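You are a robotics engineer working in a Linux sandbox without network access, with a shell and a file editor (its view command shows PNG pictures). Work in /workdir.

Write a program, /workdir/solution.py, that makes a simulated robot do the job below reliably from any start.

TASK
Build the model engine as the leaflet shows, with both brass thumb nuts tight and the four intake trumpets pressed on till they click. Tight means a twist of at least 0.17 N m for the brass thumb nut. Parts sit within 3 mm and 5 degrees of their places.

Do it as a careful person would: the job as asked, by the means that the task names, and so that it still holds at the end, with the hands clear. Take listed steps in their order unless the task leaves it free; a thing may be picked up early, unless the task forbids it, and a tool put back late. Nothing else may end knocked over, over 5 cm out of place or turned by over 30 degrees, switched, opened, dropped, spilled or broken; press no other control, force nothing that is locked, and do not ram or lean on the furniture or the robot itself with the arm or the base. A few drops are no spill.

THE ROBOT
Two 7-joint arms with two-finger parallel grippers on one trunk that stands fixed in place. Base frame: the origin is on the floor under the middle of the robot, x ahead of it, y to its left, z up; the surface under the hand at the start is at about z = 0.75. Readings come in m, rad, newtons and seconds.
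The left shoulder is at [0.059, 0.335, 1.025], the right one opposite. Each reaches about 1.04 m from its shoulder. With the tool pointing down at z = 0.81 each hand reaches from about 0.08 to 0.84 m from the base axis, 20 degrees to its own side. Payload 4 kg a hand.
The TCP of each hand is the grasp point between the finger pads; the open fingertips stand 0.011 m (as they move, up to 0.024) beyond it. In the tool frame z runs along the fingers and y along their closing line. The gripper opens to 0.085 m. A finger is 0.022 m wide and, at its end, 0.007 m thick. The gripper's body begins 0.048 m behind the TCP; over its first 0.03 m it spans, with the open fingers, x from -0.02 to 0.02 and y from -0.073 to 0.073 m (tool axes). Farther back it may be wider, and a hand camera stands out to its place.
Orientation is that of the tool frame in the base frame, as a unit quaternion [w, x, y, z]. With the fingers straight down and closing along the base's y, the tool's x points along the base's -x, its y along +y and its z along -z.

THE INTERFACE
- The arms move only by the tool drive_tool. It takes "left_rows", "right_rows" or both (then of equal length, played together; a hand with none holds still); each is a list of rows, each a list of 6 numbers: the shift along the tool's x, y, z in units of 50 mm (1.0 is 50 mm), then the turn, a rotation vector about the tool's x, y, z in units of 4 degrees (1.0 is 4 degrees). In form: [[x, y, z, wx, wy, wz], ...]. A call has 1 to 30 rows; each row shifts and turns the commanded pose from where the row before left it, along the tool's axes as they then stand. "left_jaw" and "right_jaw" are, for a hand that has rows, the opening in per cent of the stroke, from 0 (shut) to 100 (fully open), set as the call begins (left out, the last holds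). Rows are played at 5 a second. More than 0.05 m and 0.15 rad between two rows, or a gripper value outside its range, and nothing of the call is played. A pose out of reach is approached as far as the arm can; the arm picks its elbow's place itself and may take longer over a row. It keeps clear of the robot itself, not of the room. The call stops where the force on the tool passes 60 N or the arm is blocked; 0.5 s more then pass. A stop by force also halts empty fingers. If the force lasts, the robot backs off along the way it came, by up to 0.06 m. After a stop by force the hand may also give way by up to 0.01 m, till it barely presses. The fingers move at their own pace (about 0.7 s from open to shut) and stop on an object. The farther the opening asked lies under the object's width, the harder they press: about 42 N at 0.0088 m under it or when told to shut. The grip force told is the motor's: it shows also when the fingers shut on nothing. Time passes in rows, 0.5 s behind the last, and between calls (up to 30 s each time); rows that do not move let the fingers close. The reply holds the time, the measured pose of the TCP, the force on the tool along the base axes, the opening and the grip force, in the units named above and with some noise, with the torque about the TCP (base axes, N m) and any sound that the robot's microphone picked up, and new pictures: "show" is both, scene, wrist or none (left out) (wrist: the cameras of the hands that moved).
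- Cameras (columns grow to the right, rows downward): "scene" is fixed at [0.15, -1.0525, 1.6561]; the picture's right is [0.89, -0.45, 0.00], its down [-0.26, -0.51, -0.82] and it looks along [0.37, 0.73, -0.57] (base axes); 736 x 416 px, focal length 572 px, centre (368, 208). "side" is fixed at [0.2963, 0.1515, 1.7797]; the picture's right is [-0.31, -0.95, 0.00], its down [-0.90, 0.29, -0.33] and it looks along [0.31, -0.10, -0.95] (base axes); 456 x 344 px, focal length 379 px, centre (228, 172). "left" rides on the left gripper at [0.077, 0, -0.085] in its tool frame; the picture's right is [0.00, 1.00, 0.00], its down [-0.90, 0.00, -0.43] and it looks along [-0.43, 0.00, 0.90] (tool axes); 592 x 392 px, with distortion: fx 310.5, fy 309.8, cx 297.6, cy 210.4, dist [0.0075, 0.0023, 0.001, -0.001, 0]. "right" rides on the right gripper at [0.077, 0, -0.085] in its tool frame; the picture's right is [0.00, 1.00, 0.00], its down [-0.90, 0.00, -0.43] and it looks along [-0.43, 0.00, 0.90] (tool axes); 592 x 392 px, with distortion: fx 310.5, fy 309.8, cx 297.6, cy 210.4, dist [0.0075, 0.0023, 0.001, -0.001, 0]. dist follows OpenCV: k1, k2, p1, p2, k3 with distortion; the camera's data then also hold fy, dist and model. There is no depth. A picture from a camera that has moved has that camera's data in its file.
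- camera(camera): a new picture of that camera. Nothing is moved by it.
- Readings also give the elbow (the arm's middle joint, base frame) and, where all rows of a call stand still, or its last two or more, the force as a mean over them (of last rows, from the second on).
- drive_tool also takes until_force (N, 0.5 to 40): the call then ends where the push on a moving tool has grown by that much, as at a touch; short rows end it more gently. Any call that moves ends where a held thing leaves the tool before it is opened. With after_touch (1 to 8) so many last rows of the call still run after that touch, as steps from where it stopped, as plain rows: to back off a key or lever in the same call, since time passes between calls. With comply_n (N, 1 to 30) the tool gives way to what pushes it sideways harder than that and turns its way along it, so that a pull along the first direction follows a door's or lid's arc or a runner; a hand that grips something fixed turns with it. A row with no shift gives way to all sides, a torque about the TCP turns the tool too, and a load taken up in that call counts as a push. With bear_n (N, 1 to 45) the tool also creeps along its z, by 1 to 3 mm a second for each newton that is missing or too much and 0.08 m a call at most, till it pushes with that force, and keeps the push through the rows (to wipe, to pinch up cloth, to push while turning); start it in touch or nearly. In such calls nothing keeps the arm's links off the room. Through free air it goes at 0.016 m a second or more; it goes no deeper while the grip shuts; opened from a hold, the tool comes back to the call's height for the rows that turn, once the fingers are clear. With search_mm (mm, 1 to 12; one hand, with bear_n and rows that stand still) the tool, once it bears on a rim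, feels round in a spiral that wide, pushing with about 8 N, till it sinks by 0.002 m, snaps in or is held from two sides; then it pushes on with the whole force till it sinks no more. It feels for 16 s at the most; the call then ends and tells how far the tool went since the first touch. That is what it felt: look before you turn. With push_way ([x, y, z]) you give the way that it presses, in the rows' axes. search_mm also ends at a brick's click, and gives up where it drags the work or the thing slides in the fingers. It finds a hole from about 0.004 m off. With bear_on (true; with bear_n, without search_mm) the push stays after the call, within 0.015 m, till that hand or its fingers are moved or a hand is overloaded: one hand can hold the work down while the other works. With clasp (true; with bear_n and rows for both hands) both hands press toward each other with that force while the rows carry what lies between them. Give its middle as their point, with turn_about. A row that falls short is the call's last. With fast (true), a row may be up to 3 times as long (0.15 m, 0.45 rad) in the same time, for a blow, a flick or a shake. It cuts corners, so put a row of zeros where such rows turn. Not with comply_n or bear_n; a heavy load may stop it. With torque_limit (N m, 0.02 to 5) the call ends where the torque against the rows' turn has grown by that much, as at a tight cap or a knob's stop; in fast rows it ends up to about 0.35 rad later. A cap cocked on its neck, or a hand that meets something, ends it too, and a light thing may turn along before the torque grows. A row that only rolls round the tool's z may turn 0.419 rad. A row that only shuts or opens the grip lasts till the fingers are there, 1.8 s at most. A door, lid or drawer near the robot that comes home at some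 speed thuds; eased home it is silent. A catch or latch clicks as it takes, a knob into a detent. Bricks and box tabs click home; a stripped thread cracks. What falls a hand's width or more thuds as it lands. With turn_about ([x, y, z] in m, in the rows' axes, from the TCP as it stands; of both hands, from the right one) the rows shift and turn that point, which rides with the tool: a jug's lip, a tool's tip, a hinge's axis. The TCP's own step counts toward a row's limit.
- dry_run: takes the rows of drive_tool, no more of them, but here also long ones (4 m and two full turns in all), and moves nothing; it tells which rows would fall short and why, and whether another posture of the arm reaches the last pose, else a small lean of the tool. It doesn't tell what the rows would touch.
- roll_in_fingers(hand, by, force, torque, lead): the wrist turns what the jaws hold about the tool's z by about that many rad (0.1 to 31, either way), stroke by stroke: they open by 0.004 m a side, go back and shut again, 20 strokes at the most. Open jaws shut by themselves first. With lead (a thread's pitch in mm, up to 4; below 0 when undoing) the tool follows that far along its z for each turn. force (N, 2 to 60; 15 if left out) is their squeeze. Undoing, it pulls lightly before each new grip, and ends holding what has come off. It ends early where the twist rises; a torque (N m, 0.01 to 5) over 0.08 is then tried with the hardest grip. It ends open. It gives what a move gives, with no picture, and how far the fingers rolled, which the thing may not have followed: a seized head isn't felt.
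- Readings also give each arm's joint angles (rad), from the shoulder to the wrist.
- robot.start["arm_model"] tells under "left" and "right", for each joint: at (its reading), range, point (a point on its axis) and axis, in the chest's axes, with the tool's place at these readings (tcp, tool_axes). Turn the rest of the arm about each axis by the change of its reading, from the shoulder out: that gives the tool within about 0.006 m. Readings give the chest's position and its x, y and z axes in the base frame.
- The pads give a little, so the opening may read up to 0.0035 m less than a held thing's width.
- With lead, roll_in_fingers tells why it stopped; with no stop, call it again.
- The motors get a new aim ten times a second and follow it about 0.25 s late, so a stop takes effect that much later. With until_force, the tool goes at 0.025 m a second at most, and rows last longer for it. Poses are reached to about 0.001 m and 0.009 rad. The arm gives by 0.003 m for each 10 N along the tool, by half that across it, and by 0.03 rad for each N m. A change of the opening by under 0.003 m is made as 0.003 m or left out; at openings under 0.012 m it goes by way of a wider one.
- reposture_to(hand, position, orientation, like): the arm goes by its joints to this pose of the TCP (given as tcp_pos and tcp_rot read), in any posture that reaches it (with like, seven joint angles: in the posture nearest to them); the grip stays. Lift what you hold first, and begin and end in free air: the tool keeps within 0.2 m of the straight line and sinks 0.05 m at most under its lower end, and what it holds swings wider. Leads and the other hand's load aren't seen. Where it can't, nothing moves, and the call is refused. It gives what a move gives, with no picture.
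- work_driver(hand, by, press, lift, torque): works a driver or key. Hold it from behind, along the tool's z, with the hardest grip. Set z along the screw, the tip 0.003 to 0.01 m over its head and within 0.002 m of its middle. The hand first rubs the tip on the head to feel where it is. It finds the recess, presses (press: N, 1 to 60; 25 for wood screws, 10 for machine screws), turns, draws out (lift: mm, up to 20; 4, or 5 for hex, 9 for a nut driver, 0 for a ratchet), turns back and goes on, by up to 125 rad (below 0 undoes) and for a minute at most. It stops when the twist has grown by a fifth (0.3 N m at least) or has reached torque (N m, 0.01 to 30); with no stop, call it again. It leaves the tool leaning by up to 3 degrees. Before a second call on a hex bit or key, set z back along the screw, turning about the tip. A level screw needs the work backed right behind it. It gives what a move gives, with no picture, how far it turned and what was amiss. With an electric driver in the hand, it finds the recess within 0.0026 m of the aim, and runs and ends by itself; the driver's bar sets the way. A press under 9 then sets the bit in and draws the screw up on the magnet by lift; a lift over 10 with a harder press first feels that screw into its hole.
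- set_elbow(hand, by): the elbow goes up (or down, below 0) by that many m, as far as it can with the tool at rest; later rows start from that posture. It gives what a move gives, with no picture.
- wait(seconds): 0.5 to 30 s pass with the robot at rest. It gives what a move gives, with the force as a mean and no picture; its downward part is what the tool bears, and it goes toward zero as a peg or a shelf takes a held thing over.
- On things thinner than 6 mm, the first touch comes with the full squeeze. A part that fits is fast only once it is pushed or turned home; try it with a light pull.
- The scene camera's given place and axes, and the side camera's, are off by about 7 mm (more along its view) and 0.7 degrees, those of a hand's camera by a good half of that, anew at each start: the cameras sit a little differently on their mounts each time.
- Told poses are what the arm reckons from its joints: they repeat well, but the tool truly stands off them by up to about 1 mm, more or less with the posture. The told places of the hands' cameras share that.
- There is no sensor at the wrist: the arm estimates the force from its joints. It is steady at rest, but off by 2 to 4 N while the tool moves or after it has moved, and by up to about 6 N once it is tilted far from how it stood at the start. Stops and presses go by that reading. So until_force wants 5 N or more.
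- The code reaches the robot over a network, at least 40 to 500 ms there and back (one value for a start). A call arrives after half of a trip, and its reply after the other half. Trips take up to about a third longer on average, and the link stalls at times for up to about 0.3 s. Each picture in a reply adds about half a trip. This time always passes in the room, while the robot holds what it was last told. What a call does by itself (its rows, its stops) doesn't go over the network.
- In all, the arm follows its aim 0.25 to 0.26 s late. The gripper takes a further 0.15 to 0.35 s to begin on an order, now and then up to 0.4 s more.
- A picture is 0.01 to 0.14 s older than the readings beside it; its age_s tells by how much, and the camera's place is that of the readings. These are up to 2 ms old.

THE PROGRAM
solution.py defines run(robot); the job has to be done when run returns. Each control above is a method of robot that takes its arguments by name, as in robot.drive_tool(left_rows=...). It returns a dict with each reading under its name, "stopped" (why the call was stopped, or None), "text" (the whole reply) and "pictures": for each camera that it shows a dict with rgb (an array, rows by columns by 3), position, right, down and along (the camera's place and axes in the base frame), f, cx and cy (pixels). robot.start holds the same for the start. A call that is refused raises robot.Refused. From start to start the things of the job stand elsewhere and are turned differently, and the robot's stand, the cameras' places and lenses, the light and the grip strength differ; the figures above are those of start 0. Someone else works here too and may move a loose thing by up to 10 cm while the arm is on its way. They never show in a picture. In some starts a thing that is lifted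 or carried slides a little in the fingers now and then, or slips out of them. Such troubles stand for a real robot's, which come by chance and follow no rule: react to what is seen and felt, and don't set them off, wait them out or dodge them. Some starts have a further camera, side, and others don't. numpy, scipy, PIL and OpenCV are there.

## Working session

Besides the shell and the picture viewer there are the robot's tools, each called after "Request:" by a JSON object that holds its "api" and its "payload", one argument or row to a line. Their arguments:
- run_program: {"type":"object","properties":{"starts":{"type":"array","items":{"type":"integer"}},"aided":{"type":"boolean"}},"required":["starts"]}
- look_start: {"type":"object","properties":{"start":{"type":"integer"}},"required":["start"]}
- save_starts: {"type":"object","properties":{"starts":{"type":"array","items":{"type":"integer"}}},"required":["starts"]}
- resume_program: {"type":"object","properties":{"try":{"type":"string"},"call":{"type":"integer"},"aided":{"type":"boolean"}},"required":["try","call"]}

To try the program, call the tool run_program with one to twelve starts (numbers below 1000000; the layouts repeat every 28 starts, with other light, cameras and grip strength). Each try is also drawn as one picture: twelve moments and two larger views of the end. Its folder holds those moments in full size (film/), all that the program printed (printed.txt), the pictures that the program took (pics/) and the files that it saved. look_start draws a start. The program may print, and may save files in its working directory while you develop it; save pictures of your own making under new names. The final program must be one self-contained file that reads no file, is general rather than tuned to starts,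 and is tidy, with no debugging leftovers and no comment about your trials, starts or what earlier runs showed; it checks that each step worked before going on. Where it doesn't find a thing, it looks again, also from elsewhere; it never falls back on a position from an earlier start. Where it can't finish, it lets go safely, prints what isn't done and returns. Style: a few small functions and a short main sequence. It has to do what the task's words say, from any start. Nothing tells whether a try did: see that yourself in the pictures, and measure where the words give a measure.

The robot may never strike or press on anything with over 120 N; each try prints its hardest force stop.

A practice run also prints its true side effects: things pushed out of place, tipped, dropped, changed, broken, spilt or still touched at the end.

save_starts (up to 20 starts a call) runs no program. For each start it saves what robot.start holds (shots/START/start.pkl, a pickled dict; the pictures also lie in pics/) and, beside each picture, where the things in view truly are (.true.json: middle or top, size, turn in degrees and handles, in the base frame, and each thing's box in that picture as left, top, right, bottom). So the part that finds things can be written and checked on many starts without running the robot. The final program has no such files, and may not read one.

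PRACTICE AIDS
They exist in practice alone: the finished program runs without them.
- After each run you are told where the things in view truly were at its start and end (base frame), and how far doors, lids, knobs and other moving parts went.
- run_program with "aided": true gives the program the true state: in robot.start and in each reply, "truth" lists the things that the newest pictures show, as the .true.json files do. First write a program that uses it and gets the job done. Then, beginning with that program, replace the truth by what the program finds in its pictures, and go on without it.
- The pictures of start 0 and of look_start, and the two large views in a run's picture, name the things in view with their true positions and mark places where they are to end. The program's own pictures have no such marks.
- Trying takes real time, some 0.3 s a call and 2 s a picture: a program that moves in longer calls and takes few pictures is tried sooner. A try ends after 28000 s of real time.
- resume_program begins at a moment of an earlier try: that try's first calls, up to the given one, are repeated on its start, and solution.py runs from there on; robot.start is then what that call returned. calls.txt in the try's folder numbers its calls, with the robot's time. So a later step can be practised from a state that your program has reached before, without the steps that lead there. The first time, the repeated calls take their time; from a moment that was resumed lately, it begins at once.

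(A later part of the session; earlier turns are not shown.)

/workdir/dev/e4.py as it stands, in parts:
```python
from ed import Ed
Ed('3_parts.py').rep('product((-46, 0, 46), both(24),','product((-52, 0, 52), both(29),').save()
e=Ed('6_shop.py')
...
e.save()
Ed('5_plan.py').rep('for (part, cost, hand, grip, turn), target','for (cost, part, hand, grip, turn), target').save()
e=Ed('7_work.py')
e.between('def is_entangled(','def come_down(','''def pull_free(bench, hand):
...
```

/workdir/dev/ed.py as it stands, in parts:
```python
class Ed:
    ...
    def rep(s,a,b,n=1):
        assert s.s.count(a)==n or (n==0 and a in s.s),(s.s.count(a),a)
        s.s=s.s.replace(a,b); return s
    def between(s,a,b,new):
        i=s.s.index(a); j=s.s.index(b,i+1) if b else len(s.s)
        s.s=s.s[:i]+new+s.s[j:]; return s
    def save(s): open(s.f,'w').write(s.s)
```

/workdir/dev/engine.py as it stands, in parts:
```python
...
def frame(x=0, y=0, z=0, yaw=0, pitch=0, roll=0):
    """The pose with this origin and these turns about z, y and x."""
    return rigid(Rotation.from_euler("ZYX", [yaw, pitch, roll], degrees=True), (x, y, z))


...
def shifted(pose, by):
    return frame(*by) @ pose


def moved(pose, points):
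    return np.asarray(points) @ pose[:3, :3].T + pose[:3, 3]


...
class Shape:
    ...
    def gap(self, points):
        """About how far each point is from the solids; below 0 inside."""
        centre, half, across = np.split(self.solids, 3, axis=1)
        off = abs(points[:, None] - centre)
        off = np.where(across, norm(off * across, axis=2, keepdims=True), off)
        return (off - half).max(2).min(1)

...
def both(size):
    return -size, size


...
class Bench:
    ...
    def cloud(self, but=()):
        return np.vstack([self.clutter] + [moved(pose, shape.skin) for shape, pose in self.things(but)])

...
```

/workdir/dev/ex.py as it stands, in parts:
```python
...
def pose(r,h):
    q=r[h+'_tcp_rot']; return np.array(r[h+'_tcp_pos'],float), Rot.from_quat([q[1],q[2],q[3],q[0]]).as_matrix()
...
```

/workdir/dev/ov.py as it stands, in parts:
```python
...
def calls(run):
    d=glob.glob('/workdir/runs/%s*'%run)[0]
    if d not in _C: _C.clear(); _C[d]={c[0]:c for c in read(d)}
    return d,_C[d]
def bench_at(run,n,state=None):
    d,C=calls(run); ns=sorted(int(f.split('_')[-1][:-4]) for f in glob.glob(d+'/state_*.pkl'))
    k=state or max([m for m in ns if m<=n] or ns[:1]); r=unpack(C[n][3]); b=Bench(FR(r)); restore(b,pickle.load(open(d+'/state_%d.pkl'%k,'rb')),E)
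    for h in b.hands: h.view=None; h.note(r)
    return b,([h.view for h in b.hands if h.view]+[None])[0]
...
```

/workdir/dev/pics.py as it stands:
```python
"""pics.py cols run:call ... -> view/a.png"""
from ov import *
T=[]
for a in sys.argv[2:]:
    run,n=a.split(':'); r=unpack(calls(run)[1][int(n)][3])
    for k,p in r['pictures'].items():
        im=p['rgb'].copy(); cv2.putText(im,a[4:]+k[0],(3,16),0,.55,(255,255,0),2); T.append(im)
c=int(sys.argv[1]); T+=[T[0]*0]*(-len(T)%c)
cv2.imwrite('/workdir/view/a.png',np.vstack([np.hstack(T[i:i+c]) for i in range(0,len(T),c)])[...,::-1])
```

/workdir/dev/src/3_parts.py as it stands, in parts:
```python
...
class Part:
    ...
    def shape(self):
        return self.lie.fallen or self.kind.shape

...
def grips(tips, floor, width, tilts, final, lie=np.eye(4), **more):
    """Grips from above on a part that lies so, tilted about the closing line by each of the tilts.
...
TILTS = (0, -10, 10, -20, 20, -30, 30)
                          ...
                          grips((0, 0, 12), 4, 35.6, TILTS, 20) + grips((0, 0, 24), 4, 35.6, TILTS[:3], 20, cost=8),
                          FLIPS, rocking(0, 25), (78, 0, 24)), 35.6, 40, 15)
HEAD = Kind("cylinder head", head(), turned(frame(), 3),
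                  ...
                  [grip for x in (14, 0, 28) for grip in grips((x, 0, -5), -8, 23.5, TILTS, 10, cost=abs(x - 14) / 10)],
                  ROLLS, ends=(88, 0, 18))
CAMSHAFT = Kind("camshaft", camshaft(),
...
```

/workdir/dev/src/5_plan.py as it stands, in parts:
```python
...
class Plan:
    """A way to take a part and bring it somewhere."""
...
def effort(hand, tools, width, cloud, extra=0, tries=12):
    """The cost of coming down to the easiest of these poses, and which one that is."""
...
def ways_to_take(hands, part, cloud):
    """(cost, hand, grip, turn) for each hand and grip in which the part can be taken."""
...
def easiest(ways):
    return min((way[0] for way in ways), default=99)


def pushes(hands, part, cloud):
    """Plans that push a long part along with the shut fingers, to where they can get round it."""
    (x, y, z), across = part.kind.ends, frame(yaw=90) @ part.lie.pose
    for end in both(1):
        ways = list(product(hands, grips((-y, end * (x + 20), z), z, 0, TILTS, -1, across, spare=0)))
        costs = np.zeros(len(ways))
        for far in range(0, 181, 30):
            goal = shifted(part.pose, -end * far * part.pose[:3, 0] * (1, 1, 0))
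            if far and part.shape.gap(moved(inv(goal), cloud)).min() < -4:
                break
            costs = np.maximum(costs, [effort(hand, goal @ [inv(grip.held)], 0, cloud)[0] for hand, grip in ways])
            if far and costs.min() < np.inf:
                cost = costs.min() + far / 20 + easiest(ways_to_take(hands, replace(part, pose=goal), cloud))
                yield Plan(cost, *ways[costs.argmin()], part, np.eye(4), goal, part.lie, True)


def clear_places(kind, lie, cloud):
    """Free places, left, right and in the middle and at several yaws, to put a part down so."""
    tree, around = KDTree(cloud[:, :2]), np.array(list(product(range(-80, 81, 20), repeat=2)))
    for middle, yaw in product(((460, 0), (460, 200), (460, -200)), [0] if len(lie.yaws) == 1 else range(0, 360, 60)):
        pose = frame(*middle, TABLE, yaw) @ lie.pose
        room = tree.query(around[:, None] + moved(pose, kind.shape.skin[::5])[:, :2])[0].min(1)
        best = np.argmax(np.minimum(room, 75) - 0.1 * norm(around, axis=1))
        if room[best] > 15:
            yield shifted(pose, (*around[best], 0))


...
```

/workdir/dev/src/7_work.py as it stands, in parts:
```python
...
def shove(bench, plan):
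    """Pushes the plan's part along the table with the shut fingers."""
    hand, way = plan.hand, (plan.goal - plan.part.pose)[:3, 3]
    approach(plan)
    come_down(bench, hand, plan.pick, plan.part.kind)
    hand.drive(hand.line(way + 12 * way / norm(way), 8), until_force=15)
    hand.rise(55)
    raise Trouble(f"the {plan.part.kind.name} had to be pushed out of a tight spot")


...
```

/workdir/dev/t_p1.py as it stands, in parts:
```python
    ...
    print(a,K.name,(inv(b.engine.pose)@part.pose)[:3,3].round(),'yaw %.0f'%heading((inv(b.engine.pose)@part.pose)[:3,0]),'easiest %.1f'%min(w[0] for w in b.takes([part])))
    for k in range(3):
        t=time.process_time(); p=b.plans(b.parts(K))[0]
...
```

Request:
{"api": "resume_program", "payload": {
  "try": "037_start113",
  "call": 27,
  "aided": true
}}

```text
start 113: the program ran to its end; ended at 221 s after 38 calls; force stops 0; side effects: none; picture: runs/040_start113/film.png
truly, at the start (base frame, m): engine crankcase middle [0.595, 0.12, 0.82], turned -90.0 degrees; crankshaft middle [0.746, 0.11, 0.775], turned -82.0 degrees; cylinder block middle [0.554, 0.391, 0.77], turned 159.0 degrees; cylinder liner middle [0.769, 0.399, 0.764], turned 56.0 degrees; cylinder liner middle [0.738, 0.246, 0.764], turned -88.0 degrees; cylinder liner middle [0.599, 0.299, 0.764], turned -89.0 degrees; cylinder liner middle [0.422, 0.084, 0.764], turned 61.0 degrees; cylinder head middle [0.514, -0.098, 0.767], turned -89.0 degrees; camshaft middle [0.481, 0.194, 0.757], turned 151.0 degrees; cam cover middle [0.686, 0.324, 0.762], turned -95.0 degrees; brass thumb nut middle [0.673, -0.005, 0.757], turned 169.0 degrees; brass thumb nut middle [0.719, -0.05, 0.757], turned -6.0 degrees; intake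 trumpet middle [0.711, -0.137, 0.76], turned -84.0 degrees; intake trumpet middle [0.816, -0.164, 0.76], turned 159.0 degrees; intake trumpet middle [0.584, -0.037, 0.76], turned 5.0 degrees; intake trumpet middle [0.74, -0.192, 0.76], turned 90.0 degrees
truly, at the end (base frame, m): engine crankcase middle [0.595, 0.12, 0.82], turned -90.0 degrees; crankshaft middle [0.595, 0.119, 0.789], turned -90.0 degrees; cylinder block middle [0.554, 0.391, 0.77], turned 159.0 degrees; cylinder liner middle [0.769, 0.399, 0.764], turned 56.0 degrees; cylinder liner middle [0.738, 0.246, 0.764], turned -88.0 degrees; cylinder liner middle [0.599, 0.299, 0.764], turned -89.0 degrees; cylinder liner middle [0.422, 0.084, 0.764], turned 61.0 degrees; cylinder head middle [0.514, -0.098, 0.767], turned -89.0 degrees; camshaft middle [0.481, 0.194, 0.757], turned 151.0 degrees; cam cover middle [0.686, 0.324, 0.762], turned -95.0 degrees; brass thumb nut middle [0.673, -0.005, 0.757], turned 169.0 degrees; brass thumb nut middle [0.719, -0.05, 0.757], turned -6.0 degrees; intake trumpet middle [0.711, -0.137, 0.76], turned -84.0 degrees; intake trumpet middle [0.816, -0.164, 0.76], turned 159.0 degrees; intake trumpet middle [0.584, -0.037, 0.76], turned 5.0 degrees; intake trumpet middle [0.74, -0.192, 0.76], turned 90.0 degrees
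```

```bash
cd /workdir; grep -v "  eng\|TEXT: None" runs/039_start116/log.txt | head -24 | cut -c1-170; echo; grep "PLAN\|PRINT\|lower\|SEATED\|held" runs/038_start112/log.txt | cut -c1-170; cat solution.py
```

```text
  32   93 REDO /workdir/runs/037_start116 32 0.09999999999998899
  32   93 LOCATE 36s engine [594.6 20.9 -89.8] {'block': 1, 'cover': 1, ' head': 1, 'shaft': 2, ' rest': 1, 'umpet': 4, 'b nut': 2, 'liner': 4}
  34  131   NOT SEATED inf crankshaft 6/6/3 [-2.5 0.2 -2.2 0.0 -0.9 -0.2] 0.14
  35  131 PLAN crankshaft l cost 35 from [628.0 21.2 29.2] tilt 10 -> PUSH [0.8 -89.9] tilt 10 w0 15.2s J56 [24.7 73.4]
  40  167 PRINT Trouble: the crankshaft had to be pushed out of a tight spot
  49  187 LOCATE 30s engine [594.4 20.9 -89.8] {'block': 1, 'cover': 1, ' head': 1, 'shaft': 2, ' rest': 1, 'umpet': 4, 'b nut': 2, 'liner': 4}
  51  222 PLAN crankshaft l cost 13 from [628.3 -30.1 27.1] tilt 10 -> PUSH [0.0 -30.0] tilt 10 w0 14.1s J56 [31.6 76.7]
  56  238 PRINT Trouble: the crankshaft had to be pushed out of a tight spot
  73  275 LOCATE 54s engine [594.3 20.5 -89.9] {'block': 1, 'cover': 1, ' head': 1, 'shaft': 2, ' rest': 1, 'umpet': 4, 'b nut': 2, 'liner': 4}
  75  309 PLAN crankshaft r cost 18 from [628.2 -31.1 27.2] tilt 2 -> PUSH [-0.4 150.0] tilt 2 w0 14.5s J56 [8.7 74.8]
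  84  332 PRINT Trouble: the crankshaft had to be pushed out of a tight spot
 101  367 LOCATE 57s engine [582.8 102.9 -81.1] {'block': 1, 'cover': 1, ' head': 1, 'shaft': 2, ' rest': 1, 'umpet': 4, 'b nut': 2, 'liner': 4}
 103  401 PLAN crankshaft l cost 11 from [620.2 85.8 27.2] tilt 10 -> PUSH [8.7 -59.4] tilt 10 w0 14.3s J56 [29.4 72.7]
 108  418 PRINT Trouble: the crankshaft had to be pushed out of a tight spot
 133  472 LOCATE 69s engine [582.9 102.7 -81.1] {'block': 1, 'cover': 1, ' head': 1, 'shaft': 2, ' rest': 1, 'umpet': 4, 'b nut': 2, 'liner': 4}
 135  506 PLAN crankshaft l cost 22 from [622.0 65.0 27.7] tilt 10 -> PUSH [9.1 -59.3] tilt 10 w0 12.9s J56 [28.8 71.5]
 141  524 PRINT Trouble: the crankshaft had to be pushed out of a tight spot
 166  579 LOCATE 73s engine [582.8 102.7 -81.0] {'block': 1, 'cover': 1, ' head': 1, 'shaft': 2, ' rest': 1, 'umpet': 4, 'b nut': 2, 'liner': 4}
 168  612 PLAN crankshaft r cost 31 from [623.1 58.0 27.7] tilt 2 -> PUSH [-4.6 29.6] tilt 2 w0 13.4s J56 [2.0 65.7]
 174  632 PRINT Trouble: the crankshaft had to be pushed out of a tight spot
 199  687 LOCATE 74s engine [582.8 103.5 -80.9] {'block': 1, 'cover': 1, ' head': 1, 'shaft': 2, ' rest': 1, 'umpet': 4, 'b nut': 2, 'liner': 4}
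 201  721 PLAN crankshaft l cost 26 from [619.4 90.3 29.4] tilt 0 -> PUSH [-21.4 148.4] tilt 0 w0 13.1s J56 [27.8 71.2]
 209  744 PRINT Trouble: the crankshaft had to be pushed out of a tight spot
 209  744 FAILED crankshaft

  49  157   NOT SEATED inf cylinder block 36/29/30 [-0.1 0.0 -0.6 0.0 -0.1 -0.1] 0.37
  50  157 PLAN cylinder block r cost 77 from [483.0 67.8 17.3] tilt 51 -> stage1 [360.0 -120.0] tilt 40 w40 5.7s J56 [27.7 72.3]
  56  186   held 42/42/66/36/4/31/31/3 [-0.1 -0.6 0.7 0.9 -0.8 -0.4] w 39.1
  58  189   lower left 1.5 [3.2 -248.1 77.5] F [-0.9 -3.1 1.6] 
  62  192 PLAN cylinder block r cost 37 from [360.0 -120.0 78.0] tilt 40 -> stage0 [380.0 20.0] tilt 50 w36 4.1s J56 [27.0 87.0]
  64  202 PLAN cylinder block r cost 37 from [358.8 -113.7 78.0] tilt 40 -> stage0 [380.0 20.0] tilt 50 w36 4.4s J56 [9.0 94.6]
  70  220   held 34/28/31/84/5/7/5/6 [-6.7 0.1 -4.1 0.0 -6.1 0.1] w 36.1
  72  223   lower left 9.1 [-136.1 -218.9 7.3] F [0.8 -3.2 0.5] STOP
  75  226 PLAN cylinder block r cost 2 from [380.0 20.0 0.0] tilt 0 -> seat tilt 0 w36 2.6s J56 [36.6 85.7]
  84  245   held 35/80/22/40/68/34/38/71 [0.1 -0.1 -0.1 -0.1 -0.1 0.1] w 36.1
  86  247   lower left 0.6 [-0.3 -0.1 144.6] F [-0.2 -0.3 0.2] 
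  87  248   held 34/78/23/42/68/35/38/68 [0.2 0.0 -0.1 0.0 0.2 0.0] w 36.1
  92  258   lower left 3.1 [-0.1 0.7 43.8] F [0.8 -0.5 3.9] 
  94  261   SEATED 0.1 cylinder block 78/78/78 [-0.3 0.2 0.3 -0.1 0.3 0.2] 0.78
import sys; sys.path.insert(0,'/workdir/dev')
from redo import *
def run(robot):
    redo(robot,[('037_start112',47),('037_start113',27),('037_start116',32),('037_start118',30),('037_start114',251),('037_start117',50)])
```

```bash
cd /workdir/dev; python - <<'E'
from ov import *
d,C=calls('039_start116'); b,_=bench_at('039_start116',49,49); Ei=inv(b.engine.pose)
for k in sorted(C):
    c=C[k]
    if c[1]=='drive_tool' and (35<k<=40 or 51<k<=56 or 75<k<=84):
        h='left' if 'left_rows' in c[2] else 'right'; r=c[3]
        print(k,h[0],len(c[2][h+'_rows']),c[2].get('until_force'),moved(Ei,1000*np.array(r[h+'_tcp_pos'])).round(),np.round(r[h+'_wrist_force'],1),str(r['stopped'])[:60],list(r['pictures']))
E
python pics.py 2 039_start116:37 039_start116:53
```

```text
36 l 17 None [-107.   38.  230.] [-0.6  0.1  1.1] None []
37 l 6 20 [-108.   38.  115.] [-0.4  0.9  1.8] None ['left']
38 l 7 12 [-108.   38.   61.] [-0.6  0.1  1.5] None []
39 l 13 15 [-6. 38. 60.] [-0.6  1.3  0.4] None []
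40 l 3 None [ -6.  38. 115.] [-1.   1.2  0.8] None []
52 l 8 None [-63.  21. 230.] [0.  0.  1.7] None []
53 l 6 20 [-53.  38. 117.] [-1.8  0.6  1.7] None ['left']
54 l 7 12 [-56.  39.  61.] [-0.5  1.   3. ] None []
55 l 6 15 [-13.  39.  61.] [-0.9  2.4  1.4] None []
56 l 3 None [-11.  39. 117.] [0.  1.6 1.4] None []
76 r 7 None [161.  35. 231.] [-1.2 -2.   0. ] None []
77 r 6 20 [164.  34. 107.] [ 0.3 -2.6  0.6] None ['right']
78 r 7 12 [162.  34.  51.] [-0.9 -1.2  2.1] None []
79 r 1 None [162.  35.  52.] [0.1 0.2 1.5] None []
80 r 1 None [160.  34.  51.] [-1.4 -1.   1.9] None []
81 r 1 None [162.  34.  52.] [-0.4 -1.2  2.6] None []
82 r 1 None [161.  35.  52.] [-0.1 -1.1  1.9] None []
83 r 21 15 [41. 39. 52.] [-1.  -1.2 -0.4] stopped in row 18 (right hand): the force on the tool change []
84 r 3 None [ 43.  39. 107.] [-0.4 -2.2  2.1] None []
```

```bash
cd /workdir/dev; python - <<'E'
from ed import Ed
e=Ed('5_plan.py')
e.between("def pushes(","def clear_places(",'''def free_run(part, way, cloud):
    """How far a part can slide that way before it runs into the cloud's points."""
    points, way = moved(inv(part.pose), cloud[norm(cloud - part.pose[:3, 3], axis=1) < 300]), way @ part.pose[:3, :3]
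    gaps = np.array([part.shape.gap(points - far * way).min(initial=9) for far in range(0, 186, 5)])
    return 5 * np.argmax(np.r_[gaps < min(gaps[0], 0) - 1.5, True])


def pushes(hands, part, cloud):
    """Plans that push a long part along with the shut fingers, to where they can get round it."""
    (x, y, z), across = part.kind.ends, frame(yaw=90) @ part.lie.pose
    for end in both(1):
        ways = list(product(hands, grips((-y, end * (x + 20), z), 2, 0, TILTS, -1, across, spare=0)))
        costs, way = np.zeros(len(ways)), -end * part.pose[:3, 0] * (1, 1, 0)
        for far in range(0, free_run(part, way, cloud), 30):
            goal = shifted(part.pose, far * way)
            costs = np.maximum(costs, [effort(hand, goal @ [inv(grip.held)], 0, cloud)[0] for hand, grip in ways])
            if far > 30 and costs.min() < np.inf:
                cost = costs.min() + far / 20 + easiest(ways_to_take(hands, replace(part, pose=goal), cloud))
                yield Plan(cost, *ways[costs.argmin()], part, np.eye(4), goal, part.lie, True)


''')
e.save()
Ed('3_parts.py').rep("ends=(88, 0, 18)","ends=(88, 0, 9)").rep("(78, 0, 24))","(78, 0, 18))").save()
Ed('7_work.py').rep("8), until_force=15)","8), until_force=8)").save()
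E
python build.py; sed -i 's/for k in range(3):/for k in range(2):/' t_p1.py; (python t_p1.py 036_start113:202 036_start116:30 036_start118:53 > /tmp/a.txt 2>&1 & python t_p1.py 039_start116:32 039_start116:49 037_start118:30 > /tmp/b.txt 2>&1; wait); cat /tmp/a.txt /tmp/b.txt
```

```text
036_start113:202 camshaft [-70. -53.   6.] yaw 179 easiest 31.5
   35 right w 0 tilt 20 tips [-71.  -0.  -0.] to [60. -0. -0.] stage 9.7s
   44 left w 12 tilt 0 tips [ 0. -0. -4.] to [-69. -55. 108.] seat 8.9s
036_start116:30 crankshaft [-7. 65. 13.] yaw 3 easiest 28.4
   36 right w 0 tilt 0 tips [108.  -0.  -9.] to [-60.  -0.   2.] stage 7.6s
   34 left w 23.5 tilt 2 tips [14.  0. -5.] to [  5. -65.  26.] seat 7.4s
036_start118:53 crankshaft [18. 61. 14.] yaw 2 easiest 29.5
   37 left w 23.5 tilt 12 tips [28.  0. -5.] to [-19. -60.  26.] seat 4.9s
   48 right w 23.5 tilt 2 tips [14.  0. -5.] to [-19. -60.  26.] seat 4.8s
039_start116:32 crankshaft [-0. 33. 29.] yaw 0 easiest 27.6
   35 left w 0 tilt 10 tips [-108.    0.    0.] to [90. -0. -3.] stage 10.6s
   33 left w 23.5 tilt 10 tips [14.  1. -5.] to [  0. -33.  10.] seat 10.4s
039_start116:49 crankshaft [51. 34. 27.] yaw -0 easiest 30.7
   16 left w 0 tilt 10 tips [-108.    0.    0.] to [60. -0. -0.] stage 9.5s
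   38 left w 0 tilt 10 tips [-108.    0.    0.] to [60. -0. -0.] stage 9.5s
037_start118:30 crankshaft [ 3. 41. 25.] yaw -8 easiest 31.8
   37 left w 23.5 tilt 14 tips [28.  1. -5.] to [  2. -41.  14.] seat 5.2s
   50 right w 23.5 tilt 1 tips [14. -0. -5.] to [  2. -41.  14.] seat 5.3s
```

```bash
cd /workdir; ls; cat solution.py; wc -l dev/src/*.py; cat dev/src/5_plan.py
```

```text
dev
pics
runs
shots
solution.py
start0
view
import sys; sys.path.insert(0,'/workdir/dev')
from redo import *
def run(robot):
    redo(robot,[('037_start112',47),('037_start113',27),('037_start116',32),('037_start118',30),('037_start114',251),('037_start117',50)])
  312 dev/src/1_shapes.py
  298 dev/src/2_vision.py
  179 dev/src/3_parts.py
  190 dev/src/4_hands.py
  121 dev/src/5_plan.py
  292 dev/src/6_shop.py
  283 dev/src/7_work.py
 1675 total


# ---------------------------------------------------------------- planning

REGRIP = 15   # the cost of putting a part down to take it anew
CRAMPED = 26  # a way of taking a part that costs more than this runs into something


@dataclass(eq=False)
class Plan:
    """A way to take a part and bring it somewhere."""
    cost: float
    hand: Hand
    grip: Grip
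    part: Part
    turn: np.ndarray  # from the part as it lies to the part as it is gripped
    goal: np.ndarray
    lie: Lie          # how it is put down, if the goal is not its seat
    is_cramped: bool

    @property
    def pick(self):
        return self.part.pose @ self.turn @ inv(self.grip.held)

    @property
    def place(self):
        return self.goal @ inv(self.grip.held)


def crowding(hand, tool, shape, cloud):
    """A cost for how near the hand comes to the cloud's points on its way down to this pose."""
    above, gap = backed(tool, 60), 99
    between = shifted(above, (hand.high(above) - above)[:3, 3] / 2)
    for pose in (tool, backed(tool, 20), above, between):
        points = moved(inv(pose), cloud)
        gap = shape.gap(points[(abs(points - (20, 0, -100)) < (100, 95, 145)).all(1)]).min(initial=gap)
    return min(max(12 - gap, 0) ** 2 / 25, 20) + 20 * (gap < 1)


def effort(hand, tools, width, cloud, extra=0, tries=12):
    """The cost of coming down to the easiest of these poses, and which one that is."""
    shape, best = hand_shape(round(width)), (np.inf, 0)
    room = tools[:, 2, :3] @ shape.skin.T + tools[:, 2, 3:] - np.where(shape.skin[:, 2] > -40, 0.5, 10)
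    costs = hand.strain(tools) + 0.3 * np.minimum(hand.strain(shifted(tools, 55 * Z)), 70) + extra
    costs[room.min(1) < TABLE] = np.inf
    for index in np.argsort(costs)[:tries]:
        if costs[index] < best[0] - 0.3:
            near = cloud[norm(cloud[:, :2] - tools[index, :2, 3], axis=1) < 240]
            best = min(best, (costs[index] + crowding(hand, tools[index], shape, near), index))
    return best


def short_of_seat(step, grip, seat):
    """How far above its seat a part is let go, so that the fingertips stay clear of the engine."""
    tips = moved(seat @ inv(grip.held), gripper_shape(round(grip.width)).skin)
    return max(0, step.level + 1.2 - tips[:, 2].min())


def ways_to_take(hands, part, cloud):
    """(cost, hand, grip, turn) for each hand and grip in which the part can be taken."""
    kind = part.kind
    turns = np.array(kind.twins + [twin @ rock for twin in kind.twins for rock in kind.rocks])
    extra = 4 * (np.arange(len(turns)) >= len(kind.twins))
    for hand, grip in product(hands, kind.grips):
        cost, index = effort(hand, part.pose @ turns @ inv(grip.held), grip.opening, cloud, extra + grip.cost)
        if cost < np.inf:
            yield cost, hand, grip, turns[index]


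def easiest(ways):
    return min((way[0] for way in ways), default=99)


def free_run(part, way, cloud):
    """How far a part can slide that way before it runs into the cloud's points."""
    points, way = moved(inv(part.pose), cloud[norm(cloud - part.pose[:3, 3], axis=1) < 300]), way @ part.pose[:3, :3]
    gaps = np.array([part.shape.gap(points - far * way).min(initial=9) for far in range(0, 186, 5)])
    return 5 * np.argmax(np.r_[gaps < min(gaps[0], 0) - 1.5, True])


def pushes(hands, part, cloud):
    """Plans that push a long part along with the shut fingers, to where they can get round it."""
    (x, y, z), across = part.kind.ends, frame(yaw=90) @ part.lie.pose
    for end in both(1):
        ways = list(product(hands, grips((-y, end * (x + 20), z), 2, 0, TILTS, -1, across, spare=0)))
        costs, way = np.zeros(len(ways)), -end * part.pose[:3, 0] * (1, 1, 0)
        for far in range(0, free_run(part, way, cloud), 30):
            goal = shifted(part.pose, far * way)
            costs = np.maximum(costs, [effort(hand, goal @ [inv(grip.held)], 0, cloud)[0] for hand, grip in ways])
            if far > 30 and costs.min() < np.inf:
                cost = costs.min() + far / 20 + easiest(ways_to_take(hands, replace(part, pose=goal), cloud))
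                yield Plan(cost, *ways[costs.argmin()], part, np.eye(4), goal, part.lie, True)


def clear_places(kind, lie, cloud):
    """Free places, left, right and in the middle and at several yaws, to put a part down so."""
    tree, around = KDTree(cloud[:, :2]), np.array(list(product(range(-80, 81, 20), repeat=2)))
    for middle, yaw in product(((460, 0), (460, 200), (460, -200)), [0] if len(lie.yaws) == 1 else range(0, 360, 60)):
        pose = frame(*middle, TABLE, yaw) @ lie.pose
        room = tree.query(around[:, None] + moved(pose, kind.shape.skin[::5])[:, :2])[0].min(1)
        best = np.argmax(np.minimum(room, 75) - 0.1 * norm(around, axis=1))
        if room[best] > 15:
            yield shifted(pose, (*around[best], 0))


@dataclass(eq=False)
class Target:
    """Where a part may be brought: the seat, or a place on the table from which to take it anew."""
    goals: np.ndarray  # the part's poses there
    put: callable      # for a hand and a grip, the cost from there on and the best of the goals
    lie: Lie = None


def transfers(takes, targets):
    """Plans that join each way of taking a part with each target, cheapest first."""
    plans = []
    for (cost, part, hand, grip, turn), target in product(takes, targets):
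        more, index = target.put(hand, grip)
        if more < np.inf:
            plans.append(Plan(cost + more, hand, grip, part, turn, target.goals[index], target.lie, cost > CRAMPED))
    return sorted(plans, key=lambda plan: plan.cost)
```

```bash
cd /workdir; cat dev/t_p1.py; cat dev/stub.py; cat dev/redo.py
```

```text
from ov import *
for a in sys.argv[1:]:
    run,n=a.split(':'); b,_=bench_at(run,int(n),int(n)); K=b.todo[0].kind; part=b.parts(K)[0]; b.perch=None
    print(a,K.name,(inv(b.engine.pose)@part.pose)[:3,3].round(),'yaw %.0f'%heading((inv(b.engine.pose)@part.pose)[:3,0]),'easiest %.1f'%min(w[0] for w in b.takes([part])))
    for k in range(2):
        t=time.process_time(); p=b.plans(b.parts(K))[0]
        print('   %.0f'%p.cost,p.hand.name,'w',p.grip.width,'tilt %.0f'%np.degrees(np.arccos(-p.pick[2,2])),'tips',moved(inv(part.pose)@p.pick,tip_depth(p.grip.width)*Z).round(),'to',(inv(part.pose)@p.goal)[:3,3].round(),'stage' if p.lie else 'seat','%.1fs'%(time.process_time()-t))
        b.botched.append(p.pick)
import sys; sys.path.insert(0,'/workdir/dev')
from log import *
def run(robot):
    E=load(); G=watch(E,robot); E.run(G.R)
"""resume harness: finds which recorded moment this is, restores the bench, relocates and finishes the step"""
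from log import *
import glob
def views_at(b,C,n):
    V=[]
    for k in [k for k in sorted(C) if 0<k<=n and len(C[k][3].get('pictures',{}))==2][-6:]:
        r=unpack(C[k][3])
        for h in b.hands: h.note(r); V.append(h.view)
    return V
def redo(robot,cases,steps=1,relocate=True):
    best=None
    for run,n in cases:
        d=glob.glob('/workdir/runs/%s*'%run)[0]; C={c[0]:c for c in read(d)}; r=C[n][3]
        miss=abs(r['t']-robot.start['t'])+1e3*np.abs(np.subtract(r['left_tcp_pos'],robot.start['left_tcp_pos'])).max()
        if not best or miss<best[0]: best=miss,d,C,n
    miss,d,C,n=best; E=load(); G,b=resumed(E,robot,d.split('/')[-1],n); G.say('REDO',d,n,miss)
    n0=int([l for l in open(d+'/log.txt') if 'LOCATE' in l][0].split()[0]); S=state(b,E)
    restore(b,pickle.load(open(d+'/state_%d.pkl'%n0,'rb')),E); first=views_at(b,C,n0),b.things(); restore(b,S,E); b.first=first
    if relocate:
        V=views_at(b,C,n); b.loose=[p for p in b.loose if p.kind is not b.todo[0].kind]; b.locate(V); del V
    del C,best
    for h in b.hands: h.note({**robot.start,'pictures':{}}); h.aim=h.pose
    if b.perch: E.look_over(b,0)
    for step in b.todo[:steps]:
        if not E.complete(b,step): G.say('FAILED',step.kind.name); break
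    E.clear_away(b); G.say('END')
```

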